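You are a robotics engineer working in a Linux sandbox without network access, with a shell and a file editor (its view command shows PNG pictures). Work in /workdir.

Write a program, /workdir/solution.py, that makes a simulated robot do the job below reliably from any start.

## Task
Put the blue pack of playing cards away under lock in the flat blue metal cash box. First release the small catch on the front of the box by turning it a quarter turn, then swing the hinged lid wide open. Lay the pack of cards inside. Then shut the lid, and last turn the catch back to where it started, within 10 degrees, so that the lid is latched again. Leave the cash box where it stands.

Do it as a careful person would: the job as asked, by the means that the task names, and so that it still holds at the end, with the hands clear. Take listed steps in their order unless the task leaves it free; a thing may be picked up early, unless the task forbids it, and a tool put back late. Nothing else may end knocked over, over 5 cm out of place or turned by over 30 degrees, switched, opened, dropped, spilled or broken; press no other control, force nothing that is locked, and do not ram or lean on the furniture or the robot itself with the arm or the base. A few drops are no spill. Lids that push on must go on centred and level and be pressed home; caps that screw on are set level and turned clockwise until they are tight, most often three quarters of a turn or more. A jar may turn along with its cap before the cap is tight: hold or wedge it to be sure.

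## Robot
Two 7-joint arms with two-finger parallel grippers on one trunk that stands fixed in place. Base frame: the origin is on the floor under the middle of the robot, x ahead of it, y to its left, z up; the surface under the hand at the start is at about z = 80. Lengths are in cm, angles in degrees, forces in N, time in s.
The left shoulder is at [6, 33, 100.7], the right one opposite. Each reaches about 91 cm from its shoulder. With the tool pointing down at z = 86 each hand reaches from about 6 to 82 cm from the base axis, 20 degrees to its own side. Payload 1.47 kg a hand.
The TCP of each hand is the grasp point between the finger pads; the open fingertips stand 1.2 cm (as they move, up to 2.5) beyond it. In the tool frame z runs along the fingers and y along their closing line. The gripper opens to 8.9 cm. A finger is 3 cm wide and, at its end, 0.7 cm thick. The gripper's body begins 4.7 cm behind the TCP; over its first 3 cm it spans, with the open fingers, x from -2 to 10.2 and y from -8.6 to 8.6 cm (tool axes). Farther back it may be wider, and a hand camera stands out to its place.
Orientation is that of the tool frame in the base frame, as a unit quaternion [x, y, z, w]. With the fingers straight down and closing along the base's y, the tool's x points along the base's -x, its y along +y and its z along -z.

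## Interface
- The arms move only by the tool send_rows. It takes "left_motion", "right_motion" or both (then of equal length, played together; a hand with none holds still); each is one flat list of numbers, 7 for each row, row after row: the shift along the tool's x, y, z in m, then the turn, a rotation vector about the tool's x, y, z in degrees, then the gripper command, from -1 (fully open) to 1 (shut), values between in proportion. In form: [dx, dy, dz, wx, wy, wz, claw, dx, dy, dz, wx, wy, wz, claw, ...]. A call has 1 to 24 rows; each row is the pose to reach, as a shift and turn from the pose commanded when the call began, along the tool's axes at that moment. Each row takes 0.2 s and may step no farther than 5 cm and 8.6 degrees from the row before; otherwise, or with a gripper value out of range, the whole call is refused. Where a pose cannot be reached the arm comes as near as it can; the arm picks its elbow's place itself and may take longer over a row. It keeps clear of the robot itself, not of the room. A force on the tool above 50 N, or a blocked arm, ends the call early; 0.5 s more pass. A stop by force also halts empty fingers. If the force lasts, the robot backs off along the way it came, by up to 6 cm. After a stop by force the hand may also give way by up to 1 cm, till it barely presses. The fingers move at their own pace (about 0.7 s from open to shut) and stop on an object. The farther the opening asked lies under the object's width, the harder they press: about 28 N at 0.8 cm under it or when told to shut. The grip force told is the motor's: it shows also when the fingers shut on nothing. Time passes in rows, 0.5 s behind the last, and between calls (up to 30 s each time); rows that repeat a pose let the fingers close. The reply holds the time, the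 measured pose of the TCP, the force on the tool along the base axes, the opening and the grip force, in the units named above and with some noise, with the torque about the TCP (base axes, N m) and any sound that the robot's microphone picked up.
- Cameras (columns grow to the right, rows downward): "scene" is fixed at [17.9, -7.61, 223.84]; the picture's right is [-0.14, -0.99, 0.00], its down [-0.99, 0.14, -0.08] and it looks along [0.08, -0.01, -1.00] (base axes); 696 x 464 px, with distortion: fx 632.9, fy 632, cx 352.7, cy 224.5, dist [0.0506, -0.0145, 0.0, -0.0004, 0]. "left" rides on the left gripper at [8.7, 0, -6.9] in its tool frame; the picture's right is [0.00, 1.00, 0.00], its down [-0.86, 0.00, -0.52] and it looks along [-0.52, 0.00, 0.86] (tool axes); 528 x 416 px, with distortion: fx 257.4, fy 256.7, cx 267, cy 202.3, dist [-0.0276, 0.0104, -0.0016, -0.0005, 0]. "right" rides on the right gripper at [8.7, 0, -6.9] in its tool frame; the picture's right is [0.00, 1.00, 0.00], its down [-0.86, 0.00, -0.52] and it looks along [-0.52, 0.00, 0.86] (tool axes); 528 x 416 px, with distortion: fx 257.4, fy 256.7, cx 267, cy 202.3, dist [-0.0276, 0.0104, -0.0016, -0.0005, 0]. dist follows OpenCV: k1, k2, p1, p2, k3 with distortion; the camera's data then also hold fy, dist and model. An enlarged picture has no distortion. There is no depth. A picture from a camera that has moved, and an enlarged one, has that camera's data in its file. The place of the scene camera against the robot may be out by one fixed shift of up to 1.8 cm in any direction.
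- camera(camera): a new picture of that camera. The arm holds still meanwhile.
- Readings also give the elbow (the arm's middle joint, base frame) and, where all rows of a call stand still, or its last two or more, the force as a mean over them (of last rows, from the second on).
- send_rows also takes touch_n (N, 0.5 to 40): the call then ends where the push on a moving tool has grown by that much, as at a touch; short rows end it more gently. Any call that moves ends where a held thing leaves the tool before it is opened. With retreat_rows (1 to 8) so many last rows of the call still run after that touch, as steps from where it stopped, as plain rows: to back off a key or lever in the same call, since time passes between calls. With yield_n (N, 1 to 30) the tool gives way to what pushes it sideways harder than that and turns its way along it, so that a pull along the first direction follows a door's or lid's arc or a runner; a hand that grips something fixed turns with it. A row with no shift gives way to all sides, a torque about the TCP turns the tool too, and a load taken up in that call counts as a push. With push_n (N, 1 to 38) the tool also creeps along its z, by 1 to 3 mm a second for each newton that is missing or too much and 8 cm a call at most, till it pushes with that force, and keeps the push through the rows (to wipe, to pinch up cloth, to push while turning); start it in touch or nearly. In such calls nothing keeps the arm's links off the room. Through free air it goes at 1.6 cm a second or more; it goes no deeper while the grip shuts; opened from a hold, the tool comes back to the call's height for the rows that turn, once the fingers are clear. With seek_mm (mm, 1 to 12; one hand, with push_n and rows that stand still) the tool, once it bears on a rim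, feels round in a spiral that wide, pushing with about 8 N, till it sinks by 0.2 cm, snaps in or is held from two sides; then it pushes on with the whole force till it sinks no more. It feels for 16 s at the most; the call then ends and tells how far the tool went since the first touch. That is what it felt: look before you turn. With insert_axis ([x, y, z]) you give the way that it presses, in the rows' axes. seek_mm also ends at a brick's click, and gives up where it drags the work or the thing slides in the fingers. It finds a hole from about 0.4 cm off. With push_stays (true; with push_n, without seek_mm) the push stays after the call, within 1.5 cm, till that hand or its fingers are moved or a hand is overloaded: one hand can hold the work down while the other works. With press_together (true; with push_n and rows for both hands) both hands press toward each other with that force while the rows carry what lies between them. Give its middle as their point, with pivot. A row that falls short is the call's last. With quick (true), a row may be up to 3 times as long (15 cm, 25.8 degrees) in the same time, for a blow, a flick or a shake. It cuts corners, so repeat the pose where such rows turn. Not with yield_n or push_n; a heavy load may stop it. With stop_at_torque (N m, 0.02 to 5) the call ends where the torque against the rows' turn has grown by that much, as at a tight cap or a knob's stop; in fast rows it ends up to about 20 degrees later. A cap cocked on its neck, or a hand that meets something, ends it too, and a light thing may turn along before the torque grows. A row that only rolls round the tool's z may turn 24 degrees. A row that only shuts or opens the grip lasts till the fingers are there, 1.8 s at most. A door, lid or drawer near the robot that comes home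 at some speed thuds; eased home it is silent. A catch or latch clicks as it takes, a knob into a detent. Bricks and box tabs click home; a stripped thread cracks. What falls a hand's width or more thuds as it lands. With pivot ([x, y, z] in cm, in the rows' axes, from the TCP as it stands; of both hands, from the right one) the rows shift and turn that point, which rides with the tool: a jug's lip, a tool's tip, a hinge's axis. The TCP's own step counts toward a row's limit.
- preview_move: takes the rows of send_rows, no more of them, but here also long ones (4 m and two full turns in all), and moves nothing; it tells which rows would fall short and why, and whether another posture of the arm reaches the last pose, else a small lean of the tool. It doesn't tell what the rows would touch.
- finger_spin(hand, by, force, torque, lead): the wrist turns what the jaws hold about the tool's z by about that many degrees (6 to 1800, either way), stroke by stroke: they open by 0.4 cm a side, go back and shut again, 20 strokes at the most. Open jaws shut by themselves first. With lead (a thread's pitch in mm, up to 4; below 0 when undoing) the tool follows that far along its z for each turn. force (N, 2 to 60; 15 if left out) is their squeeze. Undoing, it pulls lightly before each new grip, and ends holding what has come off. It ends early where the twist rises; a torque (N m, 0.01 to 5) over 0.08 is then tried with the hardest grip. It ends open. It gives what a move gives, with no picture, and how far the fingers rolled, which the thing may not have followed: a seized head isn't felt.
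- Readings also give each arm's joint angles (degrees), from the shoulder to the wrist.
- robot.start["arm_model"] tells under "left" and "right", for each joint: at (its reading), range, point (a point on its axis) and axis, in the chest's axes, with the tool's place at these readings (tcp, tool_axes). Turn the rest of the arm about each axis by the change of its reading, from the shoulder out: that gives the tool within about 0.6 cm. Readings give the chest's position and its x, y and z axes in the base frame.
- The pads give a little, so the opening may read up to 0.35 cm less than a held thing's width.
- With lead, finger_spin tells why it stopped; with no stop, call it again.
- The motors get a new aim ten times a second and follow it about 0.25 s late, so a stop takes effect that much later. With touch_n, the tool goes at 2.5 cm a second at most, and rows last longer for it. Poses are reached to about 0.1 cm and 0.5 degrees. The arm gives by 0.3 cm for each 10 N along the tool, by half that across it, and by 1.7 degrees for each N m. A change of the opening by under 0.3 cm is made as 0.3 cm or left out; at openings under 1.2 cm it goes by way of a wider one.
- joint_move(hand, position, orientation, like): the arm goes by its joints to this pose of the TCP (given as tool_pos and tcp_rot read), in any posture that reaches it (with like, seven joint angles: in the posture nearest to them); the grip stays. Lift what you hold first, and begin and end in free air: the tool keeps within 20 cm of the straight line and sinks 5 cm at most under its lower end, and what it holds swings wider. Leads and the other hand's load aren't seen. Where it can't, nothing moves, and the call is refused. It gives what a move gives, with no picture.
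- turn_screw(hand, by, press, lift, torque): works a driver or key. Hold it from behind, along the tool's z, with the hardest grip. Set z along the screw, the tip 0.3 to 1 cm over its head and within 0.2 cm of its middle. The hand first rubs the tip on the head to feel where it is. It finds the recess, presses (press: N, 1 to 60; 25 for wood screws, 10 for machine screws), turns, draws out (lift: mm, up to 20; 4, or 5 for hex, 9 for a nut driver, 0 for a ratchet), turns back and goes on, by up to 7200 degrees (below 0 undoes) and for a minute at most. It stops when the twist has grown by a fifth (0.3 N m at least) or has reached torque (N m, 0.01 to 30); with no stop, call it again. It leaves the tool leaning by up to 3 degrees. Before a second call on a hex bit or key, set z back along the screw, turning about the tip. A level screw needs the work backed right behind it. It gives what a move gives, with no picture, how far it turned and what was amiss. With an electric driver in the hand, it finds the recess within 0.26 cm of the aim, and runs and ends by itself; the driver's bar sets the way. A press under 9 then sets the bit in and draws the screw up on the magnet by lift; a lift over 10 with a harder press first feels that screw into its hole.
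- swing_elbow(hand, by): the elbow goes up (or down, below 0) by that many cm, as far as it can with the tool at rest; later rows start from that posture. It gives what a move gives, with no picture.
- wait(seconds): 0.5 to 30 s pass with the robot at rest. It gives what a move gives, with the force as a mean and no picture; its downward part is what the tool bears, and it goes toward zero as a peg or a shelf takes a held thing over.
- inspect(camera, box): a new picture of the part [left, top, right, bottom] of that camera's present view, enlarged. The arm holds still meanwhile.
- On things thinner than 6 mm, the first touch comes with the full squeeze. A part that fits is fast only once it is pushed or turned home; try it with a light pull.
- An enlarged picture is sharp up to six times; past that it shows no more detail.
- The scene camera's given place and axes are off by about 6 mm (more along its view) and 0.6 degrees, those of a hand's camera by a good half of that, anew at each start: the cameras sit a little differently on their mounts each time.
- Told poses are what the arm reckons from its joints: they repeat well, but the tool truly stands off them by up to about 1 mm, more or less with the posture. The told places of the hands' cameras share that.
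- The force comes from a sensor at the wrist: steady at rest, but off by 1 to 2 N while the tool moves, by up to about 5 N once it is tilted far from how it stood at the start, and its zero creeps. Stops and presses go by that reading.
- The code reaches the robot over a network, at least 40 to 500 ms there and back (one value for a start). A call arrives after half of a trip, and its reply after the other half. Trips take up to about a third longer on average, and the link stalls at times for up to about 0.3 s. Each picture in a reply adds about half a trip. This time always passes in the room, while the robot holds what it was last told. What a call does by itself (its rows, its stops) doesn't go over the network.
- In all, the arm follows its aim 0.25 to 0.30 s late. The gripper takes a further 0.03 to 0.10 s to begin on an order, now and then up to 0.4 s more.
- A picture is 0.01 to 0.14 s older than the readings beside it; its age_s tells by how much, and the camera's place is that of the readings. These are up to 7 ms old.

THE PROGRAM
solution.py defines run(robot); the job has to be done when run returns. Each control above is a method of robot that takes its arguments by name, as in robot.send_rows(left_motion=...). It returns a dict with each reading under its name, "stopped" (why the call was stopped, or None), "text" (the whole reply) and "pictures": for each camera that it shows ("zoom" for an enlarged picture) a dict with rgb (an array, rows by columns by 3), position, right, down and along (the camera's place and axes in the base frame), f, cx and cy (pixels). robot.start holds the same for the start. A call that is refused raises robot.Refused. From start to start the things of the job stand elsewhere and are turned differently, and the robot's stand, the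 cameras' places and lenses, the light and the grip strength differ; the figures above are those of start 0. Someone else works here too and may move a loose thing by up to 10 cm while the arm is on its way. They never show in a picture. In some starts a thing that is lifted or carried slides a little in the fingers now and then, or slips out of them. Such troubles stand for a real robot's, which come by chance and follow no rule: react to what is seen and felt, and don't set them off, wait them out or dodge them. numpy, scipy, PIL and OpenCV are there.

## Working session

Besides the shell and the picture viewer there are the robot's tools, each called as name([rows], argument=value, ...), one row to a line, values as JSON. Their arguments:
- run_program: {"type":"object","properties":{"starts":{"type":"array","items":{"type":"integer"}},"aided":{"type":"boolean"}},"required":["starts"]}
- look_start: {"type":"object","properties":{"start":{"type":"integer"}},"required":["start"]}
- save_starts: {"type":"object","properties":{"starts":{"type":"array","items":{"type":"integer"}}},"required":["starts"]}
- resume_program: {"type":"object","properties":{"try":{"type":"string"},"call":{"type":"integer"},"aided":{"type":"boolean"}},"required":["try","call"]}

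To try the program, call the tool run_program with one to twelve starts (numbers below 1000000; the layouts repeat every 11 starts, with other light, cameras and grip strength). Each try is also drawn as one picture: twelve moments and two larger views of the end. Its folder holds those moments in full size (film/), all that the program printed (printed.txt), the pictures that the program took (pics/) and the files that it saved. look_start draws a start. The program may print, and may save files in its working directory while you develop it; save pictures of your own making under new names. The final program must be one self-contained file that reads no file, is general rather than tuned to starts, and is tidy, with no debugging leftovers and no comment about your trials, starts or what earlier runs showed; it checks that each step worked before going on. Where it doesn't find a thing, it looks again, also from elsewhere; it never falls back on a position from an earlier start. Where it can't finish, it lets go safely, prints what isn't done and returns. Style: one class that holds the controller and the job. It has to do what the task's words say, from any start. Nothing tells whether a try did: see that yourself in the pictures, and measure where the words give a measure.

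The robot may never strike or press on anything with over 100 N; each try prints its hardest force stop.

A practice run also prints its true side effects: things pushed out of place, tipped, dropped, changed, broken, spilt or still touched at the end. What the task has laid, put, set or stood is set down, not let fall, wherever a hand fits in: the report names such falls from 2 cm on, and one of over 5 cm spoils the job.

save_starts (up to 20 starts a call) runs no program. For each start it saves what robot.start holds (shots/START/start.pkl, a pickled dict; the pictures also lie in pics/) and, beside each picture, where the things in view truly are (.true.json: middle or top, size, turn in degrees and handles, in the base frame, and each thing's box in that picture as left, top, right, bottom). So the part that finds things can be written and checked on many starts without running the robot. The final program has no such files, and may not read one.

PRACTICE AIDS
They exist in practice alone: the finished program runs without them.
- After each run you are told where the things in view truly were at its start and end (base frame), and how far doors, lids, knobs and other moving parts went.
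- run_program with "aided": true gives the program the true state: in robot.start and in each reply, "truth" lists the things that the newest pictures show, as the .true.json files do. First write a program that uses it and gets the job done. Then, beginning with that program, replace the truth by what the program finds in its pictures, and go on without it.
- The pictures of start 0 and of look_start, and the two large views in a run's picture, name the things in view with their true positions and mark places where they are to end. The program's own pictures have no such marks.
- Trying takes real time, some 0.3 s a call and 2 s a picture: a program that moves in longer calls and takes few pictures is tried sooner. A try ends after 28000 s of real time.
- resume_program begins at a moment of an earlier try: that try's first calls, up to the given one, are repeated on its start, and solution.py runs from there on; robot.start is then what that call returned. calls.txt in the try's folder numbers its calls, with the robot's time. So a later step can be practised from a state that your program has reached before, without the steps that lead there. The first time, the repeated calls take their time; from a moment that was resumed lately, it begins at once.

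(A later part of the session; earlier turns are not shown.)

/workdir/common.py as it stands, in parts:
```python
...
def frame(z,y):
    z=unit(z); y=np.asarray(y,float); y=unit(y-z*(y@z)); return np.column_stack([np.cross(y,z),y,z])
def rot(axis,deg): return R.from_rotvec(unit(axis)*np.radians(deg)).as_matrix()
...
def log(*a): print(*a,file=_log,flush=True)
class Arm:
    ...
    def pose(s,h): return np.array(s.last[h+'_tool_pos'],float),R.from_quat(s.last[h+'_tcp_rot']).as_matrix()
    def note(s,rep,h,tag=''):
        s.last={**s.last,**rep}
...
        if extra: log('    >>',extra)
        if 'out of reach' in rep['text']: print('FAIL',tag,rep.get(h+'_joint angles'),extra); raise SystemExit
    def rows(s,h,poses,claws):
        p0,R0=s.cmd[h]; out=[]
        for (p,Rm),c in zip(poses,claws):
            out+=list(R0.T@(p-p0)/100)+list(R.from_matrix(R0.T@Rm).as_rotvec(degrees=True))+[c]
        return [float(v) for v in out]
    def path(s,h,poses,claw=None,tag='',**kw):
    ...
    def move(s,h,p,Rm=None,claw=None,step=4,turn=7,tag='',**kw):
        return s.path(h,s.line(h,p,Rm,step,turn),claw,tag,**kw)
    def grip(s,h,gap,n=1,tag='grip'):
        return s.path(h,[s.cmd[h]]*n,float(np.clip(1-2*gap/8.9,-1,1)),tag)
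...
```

View /workdir/tmp/m.png

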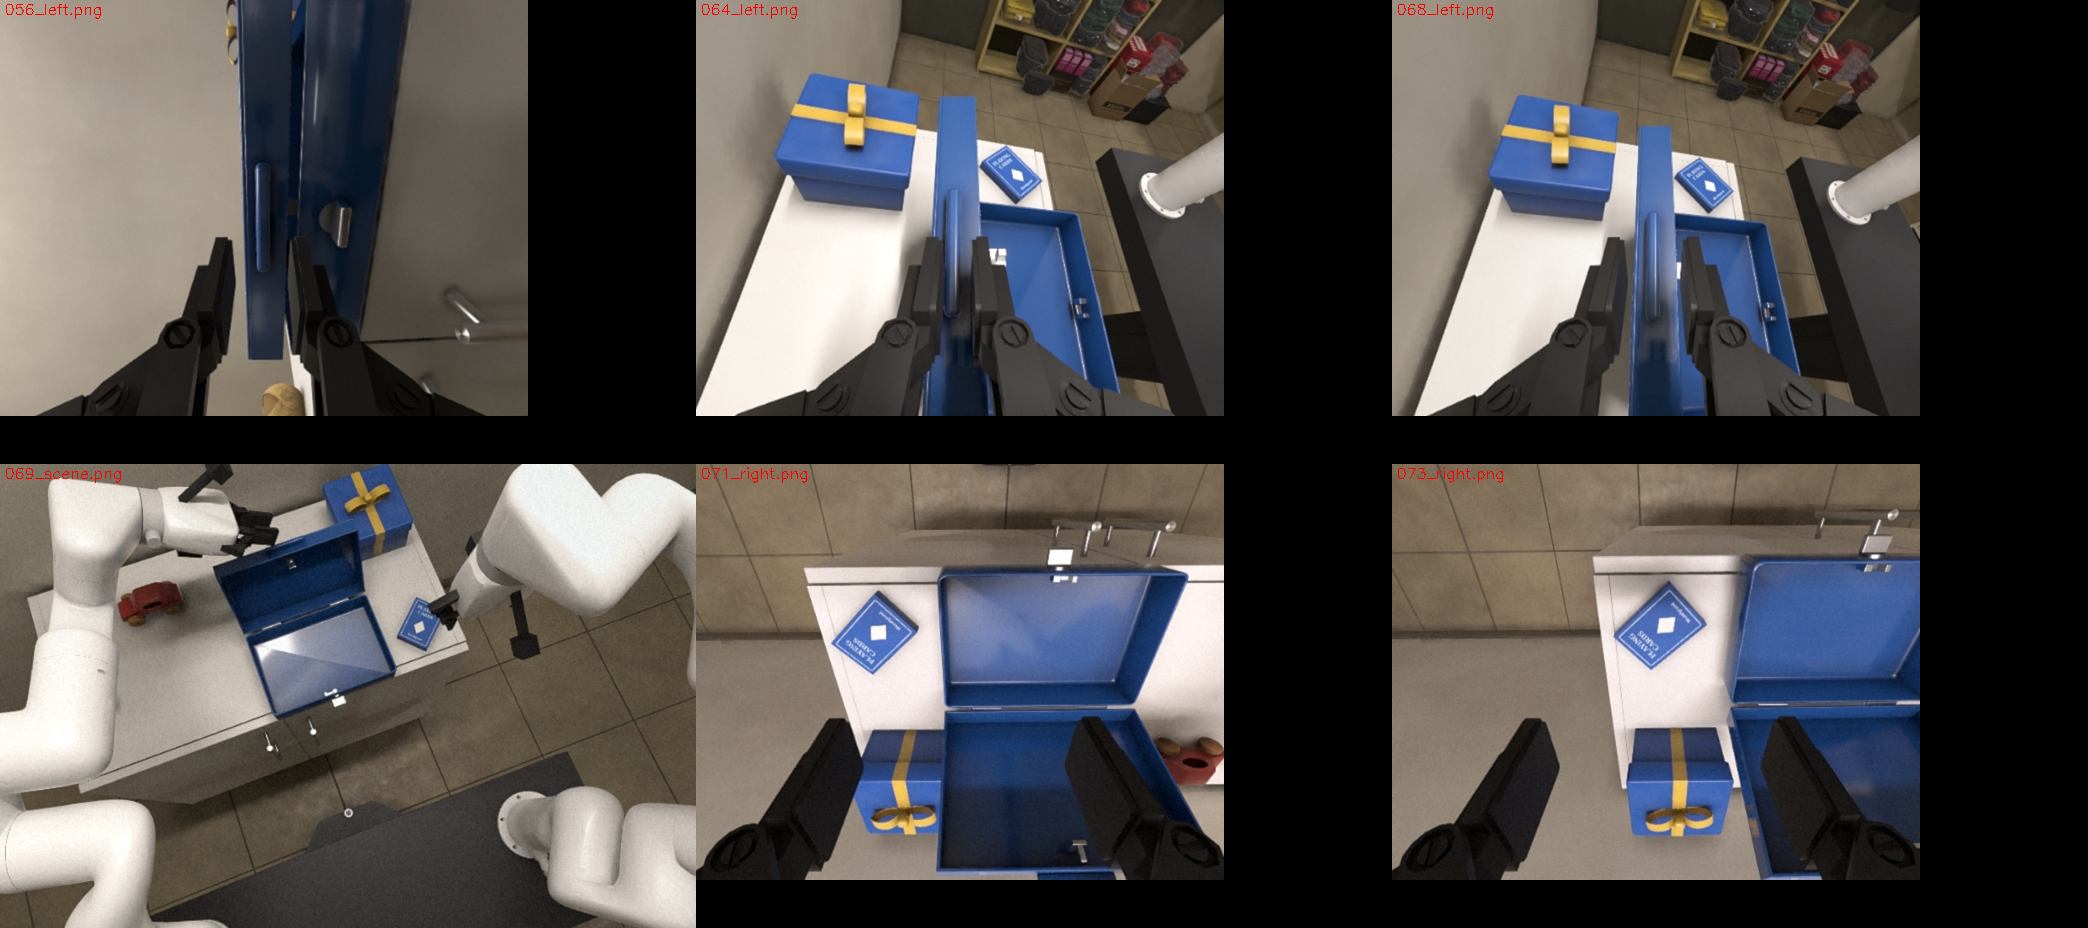

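```bash
cd /workdir
cat > ex7.py <<'EOF'
def run(robot):
    a=Arm(robot); L='left'; D=frame([0,0,-1],[0,1,0]); S=np.array([6,33,100.7]); V=np.array([0,1,0.])
    a.note=lambda rep,h,tag='':a.__dict__.update(last={**a.last,**rep})
    a.move('right',[40,-30,112],D); a.grip(L,1.3)
    def jm(p,Rm,like):
        rep=robot.joint_move(hand=L,position=[float(v) for v in p],orientation=[float(v) for v in R.from_matrix(Rm).as_quat()],like=like); a.note(rep,L); a.cmd[L]=a.pose(L)
    q=lambda:[int(v) for v in a.last['left_joint angles']]
    first=True
    for fx,yc in((31.6,6.9),(36.6,7.9),(31.6,-2.9),(36.6,1)):
        c=np.array([fx,yc,82.9]); piv=c+[17,0,2.4]
        def lidpose(an,psi,back=0):
            Rl=rot([0,0,1],-psi)@frame([1,0,0],[0,0,-1]); gl=c+[-0.2-back,1.8,3.9]-Rl@[-1.5,0,2.5]
            return piv+rot(V,an)@(gl-piv),rot(V,an)@Rl
        for psi in range(12,66,2):
            p,Rl=lidpose(105,psi,3); d=p-24.7*Rl[:,2]-S; al=d@Rl[:,2]
            if np.hypot(al,np.linalg.norm(d-al*Rl[:,2])-7.6)<60: break
        lid=lambda an,back=0:lidpose(an,np.interp(an,[50,105],[12,psi]),back)
        def sweep(angles):
            out=[]
            for a0,a1 in zip(angles,angles[1:]):
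                rep=a.path(L,[lid(x) for x in np.linspace(a0,a1,8)[1:]])
                out.append(q())
                if 'out of reach' in rep['text']: out.append('FAIL'); a.cmd[L]=a.pose(L); break
            return out
        for j1 in(30,60):
            try:
                jm(c+[-6,0,12],rot([0,1,0],-42)@D,[j1,-25,45-j1*0.6,150,-50,50,-70]); q0=q()
                a.move(L,*lid(2.4,4)); a.move(L,*lid(2.4))
                if first:
                    rep=robot.preview_move(left_motion=a.rows(L,[lid(x) for x in(20,40,60,80,105,80,60,40,20,0)],[0]*10)); log(rep); first=False
                log(fx,yc,j1,'stage',q0,'\n   up',q(),*sweep([2.4,28,54,80,105]))
                if j1==60:
                    a.move(L,*lid(105,3)); jm(*lid(105,3),[20,25,0,70,30,85,-70]); a.move(L,*lid(105))
                log('   down',q(),*sweep([105,80,54,28,0]))
                a.move(L,a.cmd[L][0]+[-3,0,8])
            except robot.Refused as e: log('refused',e); a.cmd[L]=a.pose(L)
EOF
cat common.py ex7.py > solution.py
```

```text
(no output)
```

run_program(starts=[6])

```text
start 6: the program ran to its end; ended at 243 s after 111 calls; force stops 0; side effects: none; picture: runs/011_start6/film.png
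truly, at the start (base frame, cm): cash box catch middle [41.5, -6.0, 83.3], turned to 0.0 degrees (shut 0.0, open 90.0); cash box lid middle [49.6, -6.2, 87.5], turned to -0.0 degrees (shut 0.0, open 105.0); pack of cards middle [49.9, -27.5, 80.9], turned -137.0 degrees; cash box middle [50.3, -6.2, 82.6], turned -90.0 degrees
truly, at the end (base frame, cm): cash box catch middle [41.5, -6.0, 83.3], turned to 0.0 degrees (shut 0.0, open 90.0); cash box lid middle [49.6, -6.2, 87.5], turned to -0.0 degrees (shut 0.0, open 105.0); pack of cards middle [49.9, -27.5, 80.9], turned -137.0 degrees; cash box middle [50.3, -6.2, 82.6], turned -90.0 degrees; box lid middle [74.0, -25.0, 89.7], turned 90.0 degrees; gift box middle [74.0, -25.0, 84.8], turned 90.0 degrees
truly, parts that move: cash box catch turns from 0 (shut) to 90 (open) degrees: 0 at the start, 0 to 0 on the way, 0 at the end; cash box lid turns from 0 (shut) to 105 (open) degrees: -0 at the start, -0 to -0 on the way, -0 at the end
```

```bash
cd /workdir; cat runs/011_start6/log.txt | sed 's/, /,/g' | cut -c1-420
```

```text
{'stopped': None,'text': 'every row is in reach','every row is in reach': '','pictures': {}}
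31.6 6.9 30 stage [47,-41,26,163,-31,44,-88] 
   up [76,5,16,168,-99,88,84] [68,-42,-5,170,-92,45,34] [76,-41,-29,151,-56,43,-11] [98,-28,-59,120,-22,59,-43] [153,-38,-110,77,-13,89,-49]
   down [153,-38,-110,77,-13,89,-49] [92,-24,-54,120,-17,57,-46] [68,-39,-23,151,-50,39,-15] [58,-41,3,170,-90,39,35] [62,13,30,166,-100,96,87]
31.6 6.9 60 stage [71,-37,4,161,-48,54,-76] 
   up [72,5,19,168,-99,88,84] [65,-42,-3,170,-92,43,34] [72,-40,-26,151,-53,42,-13] [96,-26,-58,120,-19,58,-45] [154,-37,-113,76,-12,89,-50]
   down [18,21,0,77,19,90,-71] [23,-12,4,120,10,56,-67] [21,-39,20,155,0,26,-51] [36,-45,21,171,-84,24,34] [53,14,38,166,-101,98,86]
36.6 7.9 30 stage [44,-37,17,162,-42,39,-89] 
   up [36,6,40,169,-115,88,83] [30,-35,14,164,-106,21,45] [52,-30,-17,149,-38,26,-31] [81,-12,-55,117,9,51,-72] [42,36,-53,72,60,102,-91]
   down [42,36,-53,72,60,102,-91] [86,-16,-60,118,4,50,-69] [54,-31,-19,149,-40,26,-29] [31,-35,13,164,-107,22,46] [39,13,37,168,-116,97,86]
36.6 7.9 60 stage [59,-35,3,161,-52,45,-82] 
   up [42,6,34,169,-115,88,84] [33,-35,12,164,-105,23,44] [53,-30,-19,149,-38,27,-30] [82,-13,-57,117,8,51,-72] [43,36,-54,72,61,102,-90]
   down [11,25,-2,76,37,87,-81] [19,-7,0,117,23,53,-83] [15,-31,20,151,5,20,-62] [20,-36,24,163,-108,16,50] [24,18,50,168,-119,102,83]
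31.6 -2.9 30 stage [42,-18,35,144,-41,48,-75] 
   up [-17,-45,110,151,-82,46,78] [13,-31,52,153,-78,24,41] [38,-21,12,141,-29,28,-20] [47,-4,-9,114,12,50,-60] [33,25,-13,75,35,85,-70]
   down [33,25,-13,75,35,85,-70] [46,-4,-9,114,11,50,-60] [40,-20,10,141,-30,28,-19] [18,-28,47,153,-80,28,42] [-26,-38,121,149,-86,58,81]
31.6 -2.9 60 stage [62,-15,16,143,-48,53,-70] 
   up [56,18,34,151,-104,95,75] [46,-19,23,152,-87,41,43] [54,-20,-2,140,-39,31,-13] [64,-4,-26,114,9,50,-59] [46,28,-32,74,43,89,-74]
   down [25,25,-2,75,30,83,-67] [35,-4,1,114,13,50,-61] [28,-22,22,142,-22,26,-25] [-1,-48,65,157,-52,8,24] [-4,-83,106,154,-44,15,57]
36.6 1 30 stage [39,-22,27,150,-44,41,-81] 
   up [-31,-30,114,155,-101,58,87] [7,-30,45,154,-95,17,48] [38,-20,2,142,-27,23,-30] [52,-2,-24,113,23,50,-76] [31,30,-25,73,52,89,-82]
   down [31,30,-25,73,52,89,-82] [51,-2,-23,113,23,50,-77] [40,-20,0,142,-29,23,-29] [13,-28,40,154,-97,21,48] [21,29,56,158,-121,108,74]
36.6 1 60 stage [57,-20,10,148,-52,46,-76] 
   up [51,13,28,158,-113,89,78] [42,-21,14,155,-99,33,45] [54,-20,-11,141,-36,26,-24] [71,-2,-43,113,22,50,-76] [41,34,-41,72,60,94,-85]
   down [12,28,2,75,39,82,-77] [22,-2,4,113,24,50,-77] [15,-22,25,143,-7,20,-44] [-13,-54,70,164,-19,-9,-8] [-5,-99,118,163,0,-2,28]
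```

```bash
cd /workdir
python3 -c "
import cv2,numpy as np
ims=[]
for s,c in((0,'left'),(3,'right'),(7,'left')):
    i=cv2.imread(f'shots/{s}/pics/000_{c}.png')
    i=np.hstack([i[240:416,40:200],i[240:416,335:495]])
    i=cv2.resize(i,None,fx=2,fy=2,interpolation=cv2.INTER_CUBIC)
    ims.append(np.clip((i/255.)**0.55*255,0,255).astype('uint8'))
cv2.imwrite('tmp/m.png',np.vstack(ims))
"
```

```text
(no output)
```

View /workdir/tmp/m.png

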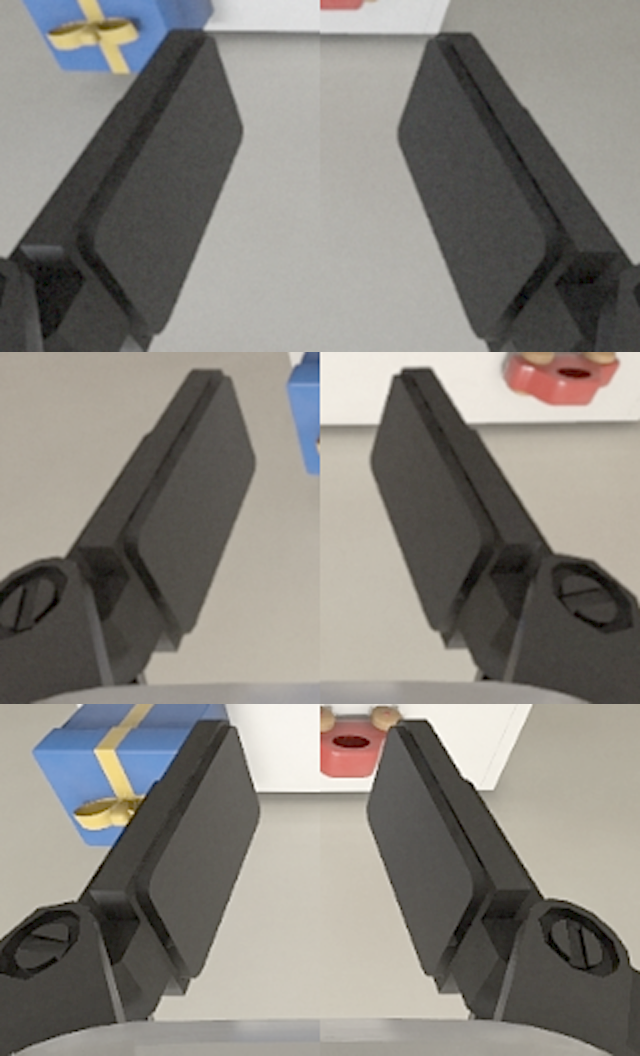

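```bash
cd /workdir && ls && cat common.py && cat ex6.py
```

```text
cam.py
common.py
ex1.py
ex2.py
ex3.py
ex4.py
ex5.py
ex6.py
ex7.py
kin.py
mont.py
pics
runs
shots
solution.py
start0
tmp
import numpy as np, cv2
from scipy.spatial.transform import Rotation as R, Slerp

def unit(v):
    v=np.asarray(v,float); return v/np.linalg.norm(v)
def frame(z,y):
    z=unit(z); y=np.asarray(y,float); y=unit(y-z*(y@z)); return np.column_stack([np.cross(y,z),y,z])
def rot(axis,deg): return R.from_rotvec(unit(axis)*np.radians(deg)).as_matrix()
_log=open('log.txt','w')
def log(*a): print(*a,file=_log,flush=True)
class Arm:
    def __init__(s,robot):
        s.r=robot; s.last=robot.start
        s.cmd={h:s.pose(h) for h in('left','right')}
        s.claw={'left':-1,'right':-1}
    def pose(s,h): return np.array(s.last[h+'_tool_pos'],float),R.from_quat(s.last[h+'_tcp_rot']).as_matrix()
    def note(s,rep,h,tag=''):
        s.last={**s.last,**rep}
        log(tag,h[0],rep.get(h+'_tool_pos'),'F',rep.get(h+'_wrist_force'),'gap',rep.get(h+'_finger_gap'),'q',[int(v) for v in rep.get(h+'_joint angles')])
        extra=[l for l in rep['text'].split('\n') if not l.startswith(('left_','right_','time','chest','left joints','right joints'))]
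        if extra: log('    >>',extra)
        if 'out of reach' in rep['text']: print('FAIL',tag,rep.get(h+'_joint angles'),extra); raise SystemExit
    def rows(s,h,poses,claws):
        p0,R0=s.cmd[h]; out=[]
        for (p,Rm),c in zip(poses,claws):
            out+=list(R0.T@(p-p0)/100)+list(R.from_matrix(R0.T@Rm).as_rotvec(degrees=True))+[c]
        return [float(v) for v in out]
    def path(s,h,poses,claw=None,tag='',**kw):
        if claw is not None: s.claw[h]=claw
        for i in range(0,len(poses),24):
            part=poses[i:i+24]
            rep=s.r.send_rows(**{h+'_motion':s.rows(h,part,[s.claw[h]]*len(part))},**kw)
            s.note(rep,h,tag)
            s.cmd[h]=part[-1]
            if rep['stopped'] or 'yield_n' in kw or 'push_n' in kw:
                s.cmd[h]=s.pose(h)
                if rep['stopped']: break
        return rep
    def line(s,h,p,Rm=None,step=4,turn=7):
        p0,R0=s.cmd[h]; p=np.asarray(p,float)
        if Rm is None: Rm=R0
        rv=R.from_matrix(R0.T@Rm).as_rotvec()
        n=max(1,int(np.ceil(max(np.linalg.norm(p-p0)/step,np.degrees(np.linalg.norm(rv))/turn))))
        return [(p0+(p-p0)*k/n,R0@R.from_rotvec(rv*k/n).as_matrix()) for k in range(1,n+1)]
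    def move(s,h,p,Rm=None,claw=None,step=4,turn=7,tag='',**kw):
        return s.path(h,s.line(h,p,Rm,step,turn),claw,tag,**kw)
    def grip(s,h,gap,n=1,tag='grip'):
        return s.path(h,[s.cmd[h]]*n,float(np.clip(1-2*gap/8.9,-1,1)),tag)
def truth(rep): return {t['name']:t for t in rep['truth']} if isinstance(rep['truth'],list) else rep['truth']
def show(rep,tag=''):
    T=truth(rep)
    log('  truth',tag,{k[-5:]:(v.get('now'),v['centre']) for k,v in T.items() if 'cash box ' in k})
def run(robot):
    a=Arm(robot)
    T=truth(robot.start)
    c=np.array(T['cash box catch']['pivot']); ax=-np.array(T['cash box catch']['axis']); 
    piv=np.array(T['cash box lid']['pivot']); ax=unit([piv[0]-c[0],piv[1]-c[1],0])
    B=np.column_stack([ax,np.cross([0,0,1],ax),[0,0,1]]); U,V,W=B.T
    pk=np.array(T['pack of cards']['centre'])
    D=frame([0,0,-1],[0,1,0]); P=lambda u,v,w:c+B@[u,v,w]
    pitch=lambda p:B@rot([0,1,0],p-90)@D
    L,Rr='left','right'
    a.move(L,[36,28,118],D)
    a.move(Rr,P(4,-2,24),D); robot.camera(camera=Rr)
    a.move(Rr,[pk[0]-4,pk[1],100],D); robot.camera(camera=Rr)
    a.move(Rr,[40,-28,112],D); robot.camera(camera=Rr)
    a.move(L,P(2,2,24),D); robot.camera(camera=L)
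    rep=robot.joint_move(hand=L,position=[float(v) for v in P(-6,0,12)],orientation=[float(v) for v in R.from_matrix(pitch(48)).as_quat()],like=[75,-20,0,145,-50,50,-70]); a.note(rep,L,'jm'); a.cmd[L]=a.pose(L)
    robot.camera(camera=L)
    Rm=pitch(19); g=P(-0.55,0,1.0)-Rm@[-1.5,0,2.5]
    a.move(L,g-4*Rm[:,2],Rm); robot.camera(camera=L)
    a.grip(L,3); a.move(L,g,step=0.5,touch_n=3); a.path(L,[a.cmd[L]]*2,claw=1,tag='wing')
    wing=lambda an:(c+rot(-U,an)@(g-c),rot(-U,an)@Rm)
    a.path(L,[wing(an) for an in np.linspace(5,90,18)],tag='turned')
    show(robot.camera(camera=L))
    Rr_=pitch(82); gr=P(-0.25,0,3.1)-Rr_@[-1.5,0,1.85]
    a.move(Rr,gr+[0,0,14],Rr_); a.move(Rr,gr+[0,0,5],Rr_); robot.camera(camera=Rr)
    a.move(Rr,gr,step=0.5,touch_n=3); a.grip(Rr,0,2,tag='lipends')
    at=lambda an:(piv+rot(V,an)@(gr-piv),rot(V,an)@Rr_)
    fs=[]
    for an in np.arange(0.3,5,0.3):
        r=robot.send_rows(right_motion=a.rows(Rr,[at(an)]*4,[1]*4)); a.cmd[Rr]=at(an)
        fs.append((r['right_wrist_force'][2],r['left_wrist_force'][2],round(r['right_tool_pos'][2]-gr[2],2)))
        if len(fs)>2 and fs[-1][2]>0.75 and fs[-1][0]>-5: break
    log('POP',fs); print('pop',min(f[0] for f in fs))
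    a.path(Rr,[at(4),at(5),at(5),at(5)],tag='up'); show(robot.camera(camera=Rr))
    a.path(Rr,[at(4),at(3),at(3),at(3)],tag='down'); a.grip(Rr,8.9,2)
    a.move(Rr,a.cmd[Rr][0]+[0,0,5]); show(robot.camera(camera=Rr),'AJAR')
    a.move(Rr,[40,-28,112],D)
    a.grip(L,2.6); a.move(L,a.cmd[L][0]-4*U)
    S=np.array([6,33,100.7])
    def lidpose(an,psi,back=0):
        Rl=B@rot([0,0,1],-psi)@frame([1,0,0],[0,0,-1]); gl=P(-0.2-back,1.8,3.9)-Rl@[-1.5,0,2.5]
        return piv+rot(V,an)@(gl-piv),rot(V,an)@Rl
    for psi in range(12,66,2):
        p,Rl=lidpose(105,psi,3); d=p-24.7*Rl[:,2]-S; al=d@Rl[:,2]
        if np.hypot(al,np.linalg.norm(d-al*Rl[:,2])-7.6)<60: break
    log('PSI',psi)
    lid=lambda an,back=0:lidpose(an,np.interp(an,[50,105],[12,psi]),back); gl=lid(0)[0]
    a.move(L,*lid(2.4,4),tag='prelip'); robot.camera(camera=L)
    a.move(L,*lid(2.4),step=0.4,touch_n=3); a.path(L,[a.cmd[L]]*2,claw=1,tag='lip'); a.grip(L,1.3)
    a.path(L,[lid(an) for an in np.linspace(4,54,14)],tag='sw54')
    a.path(L,[lid(an) for an in list(np.linspace(58,100,14))+[102,103,104,104.5,104.5]],tag='sw104')
    show(robot.camera(camera=L)); a.grip(L,2.6); a.move(L,*lid(105,3)); show(robot.camera(camera=L),'OPEN'); robot.camera(camera='scene')
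    a.move(Rr,P(3,-10,22),D); robot.camera(camera=Rr)
    a.move(Rr,[pk[0]-4,min(pk[1],c[1]-20),104],D); robot.camera(camera=Rr)
    a.move(Rr,[40,-28,112],D)
    a.move(L,*lid(105),step=0.4,touch_n=3); a.path(L,[a.cmd[L]]*2,claw=1,tag='lip2'); a.grip(L,1.3)
    a.path(L,[lid(an) for an in np.linspace(102,54,14)],tag='cl54')
    a.path(L,[lid(an) for an in list(np.linspace(50,6,14))+[4.5,3.5,3,3,3]],tag='cl3')
    fs=[]
    for an in np.arange(2.4,-3,-0.3):
        r=robot.send_rows(left_motion=a.rows(L,[lid(an)]*4,[a.claw[L]]*4)); a.cmd[L]=lid(an)
        fs.append((r['left_wrist_force'][2],round(r['left_tool_pos'][2]-gl[2],2)))
        if 'ound' in r['text'] or 'click' in r['text']: log(r['text'].split('\n')[-2:])
        if fs[-1][1]<-0.2 and fs[-1][0]>5: break
    log('HOME',fs); print('home',max(f[0] for f in fs))
    a.path(L,[lid(0)]); a.grip(L,2.6); a.move(L,*lid(0,4)); show(robot.camera(camera=L),'SHUT')
    a.move(L,wing(90)[0]-4*U,wing(90)[1]); robot.camera(camera=L)
    a.move(L,*wing(90),step=0.5,touch_n=3); a.path(L,[a.cmd[L]]*2,claw=1,tag='wing')
    a.path(L,[wing(an) for an in np.linspace(85,0,18)],tag='turned')
    a.grip(L,3); a.move(L,g-4*Rm[:,2]); show(robot.camera(camera=L),'END')
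```

```bash
cd /workdir && cat cam.py kin.py mont.py && ls runs | tail -40 && cat shots/0/pics/000_right.json && cat shots/0/pics/000_right.true.json
```

```text
import json,numpy as np,cv2
def load(path):
    p=json.load(open(path.replace('.png','.json')))
    p={k:(np.array(v,float) if isinstance(v,list) else v) for k,v in p.items()}
    p['rgb']=cv2.imread(path)[:,:,::-1].copy(); return p
def KD(p):
    return np.array([[p['f'],0,p['cx']],[0,p.get('fy',p['f']),p['cy']],[0,0,1.]]),np.array(p.get('dist',np.zeros(5)),float)
def ray(p,uv):
    K,D=KD(p); n=cv2.undistortPoints(np.array(uv,float).reshape(-1,1,2),K,D).reshape(-1,2)
    return n[:,:1]*p['right']+n[:,1:]*p['down']+p['along']
def hit(p,uv,axis,val):
    d=ray(p,uv); t=(val-p['position'][axis])/d[:,axis]; return p['position']+d*t[:,None]
def proj(p,X):
    K,D=KD(p); X=np.array(X,float).reshape(-1,3)-p['position']
    C=X@np.array([p['right'],p['down'],p['along']]).T
    return cv2.projectPoints(C,np.zeros(3),np.zeros(3),K,D)[0].reshape(-1,2)
def tri(obs):
    A=np.zeros((3,3));b=np.zeros(3)
    for p,uv in obs:
        d=ray(p,uv)[0]; d/=np.linalg.norm(d); M=np.eye(3)-np.outer(d,d); A+=M; b+=M@p['position']
    return np.linalg.solve(A,b)
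import pickle,numpy as np
from common import *
from scipy.optimize import least_squares
np.set_printoptions(precision=1,suppress=True,linewidth=160)
M=pickle.load(open('shots/0/start.pkl','rb'))['arm_model']
CH=np.array([0,0,100.7])
def fk(h,q,pts=False):
    m=M[h]; Rm=np.eye(3); t=np.zeros(3); P=[]
    for i in range(7):
        p=np.array(m['point'][i]); P.append(Rm@p+t+CH)
        Ri=rot(m['axis'][i],q[i]-m['at'][i]); t=t+Rm@(p-Ri@p); Rm=Rm@Ri
    out=(Rm@np.array(m['tcp'])+t+CH,Rm@np.array(m['tool_axes']).T)
    return out+(np.array(P),) if pts else out
def ik(h,p,Rt,q0,w=0.02):
    lo,hi=np.array(M[h]['range']).T
    q=np.clip(q0,lo+1,hi-1)
    for ww in (w,w/30):
        qq=q.copy()
        def f(q):
            a,b=fk(h,q); return np.r_[a-p,R.from_matrix(b@Rt.T).as_rotvec()*30,ww*(q-qq)]
        r=least_squares(f,q,bounds=(lo,hi)); q=r.x
    return q,np.linalg.norm(r.fun[:6])
import sys,cv2,numpy as np
out=sys.argv[1]; cols=int(sys.argv[2]); fs=sys.argv[3:]
ims=[cv2.imread(f) for f in fs]
h=max(i.shape[0] for i in ims); w=max(i.shape[1] for i in ims)
ims=[cv2.putText(cv2.copyMakeBorder(i,0,h-i.shape[0],0,w-i.shape[1],0),f.split('/')[-1],(4,14),0,0.5,(0,0,255),1) for i,f in zip(ims,fs)]
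while len(ims)%cols: ims.append(np.zeros_like(ims[0]))
cv2.imwrite(out,np.vstack([np.hstack(ims[i:i+cols]) for i in range(0,len(ims),cols)]))
002_start1
003_start2
004_start9
005_start9
006_start9
007_start9
008_start9
009_start0
009_start1
009_start6
010_start0
010_start1
010_start6
011_start6
{"position": [28.67, -11.95, 129.24], "right": [-0.0005, 1.0, -0.0027], "down": [0.8555, 0.0018, 0.5179], "along": [0.5179, -0.0021, -0.8555], "f": 257.4, "cx": 267.0, "cy": 202.3, "fy": 256.7, "dist": [-0.0276, 0.0104, -0.0016, -0.0005, 0], "model": "radial", "age_s": 0.118}{"time_s": 0.0, "things": [{"name": "cash box catch", "centre": [31.5, 7.0, 83.3], "handles": [[30.3, 6.9, 82.9]], "moves": "turns", "axis": [-1.0, 0.0, 0.0], "pivot": [31.6, 6.9, 82.9], "now": 0.0, "shut_open": [0.0, 90.0], "box": [383, 56, 394, 64]}, {"name": "cash box lid", "centre": [39.6, 6.9, 87.5], "handles": [[30.8, 6.9, 86.8]], "moves": "turns", "axis": [0.0, 1.0, 0.0], "pivot": [48.6, 6.9, 85.3], "now": -0.0, "shut_open": [0.0, 105.0], "box": [302, 64, 487, 180]}, {"name": "pack of cards", "centre": [50.7, -23.7, 80.9], "size": [6.6, 9.2, 1.9], "yaw": -99.0, "tilt": 0, "foot_top_z": [80.0, 81.9], "box": [192, 149, 228, 198]}, {"name": "box lid", "centre": [64.0, -20.0, 89.7], "size": [13.9, 13.9, 5.2], "yaw": 90.0, "tilt": 0, "foot_top_z": [87.1, 92.3], "box": [188, 217, 263, 279]}, {"name": "cash box", "centre": [40.3, 6.9, 82.6], "size": [25.0, 17.4, 5.3], "yaw": -90.0, "tilt": 0, "foot_top_z": [80.0, 85.3], "box": [300, 69, 464, 168]}]}
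```

```bash
cd /workdir && ls runs/010_start1/pics | head -80; python3 mont.py tmp/m1.png 4 $(ls runs/010_start1/pics/*.png | grep -v scene | head -12); python3 mont.py tmp/m2.png 4 $(ls runs/010_start1/pics/*.png | grep -v scene | tail -n +13)
```

```text
000_left.json
000_left.png
000_right.json
000_right.png
000_scene.json
000_scene.png
003_right.json
003_right.png
006_right.json
006_right.png
008_right.json
008_right.png
010_left.json
010_left.png
013_left.json
013_left.png
015_left.json
015_left.png
022_left.json
022_left.png
025_right.json
025_right.png
041_right.json
041_right.png
046_right.json
046_right.png
052_left.json
052_left.png
060_left.json
060_left.png
064_left.json
064_left.png
065_scene.json
065_scene.png
067_right.json
067_right.png
070_right.json
070_right.png
103_left.json
103_left.png
105_left.json
105_left.png
113_left.json
113_left.png
```

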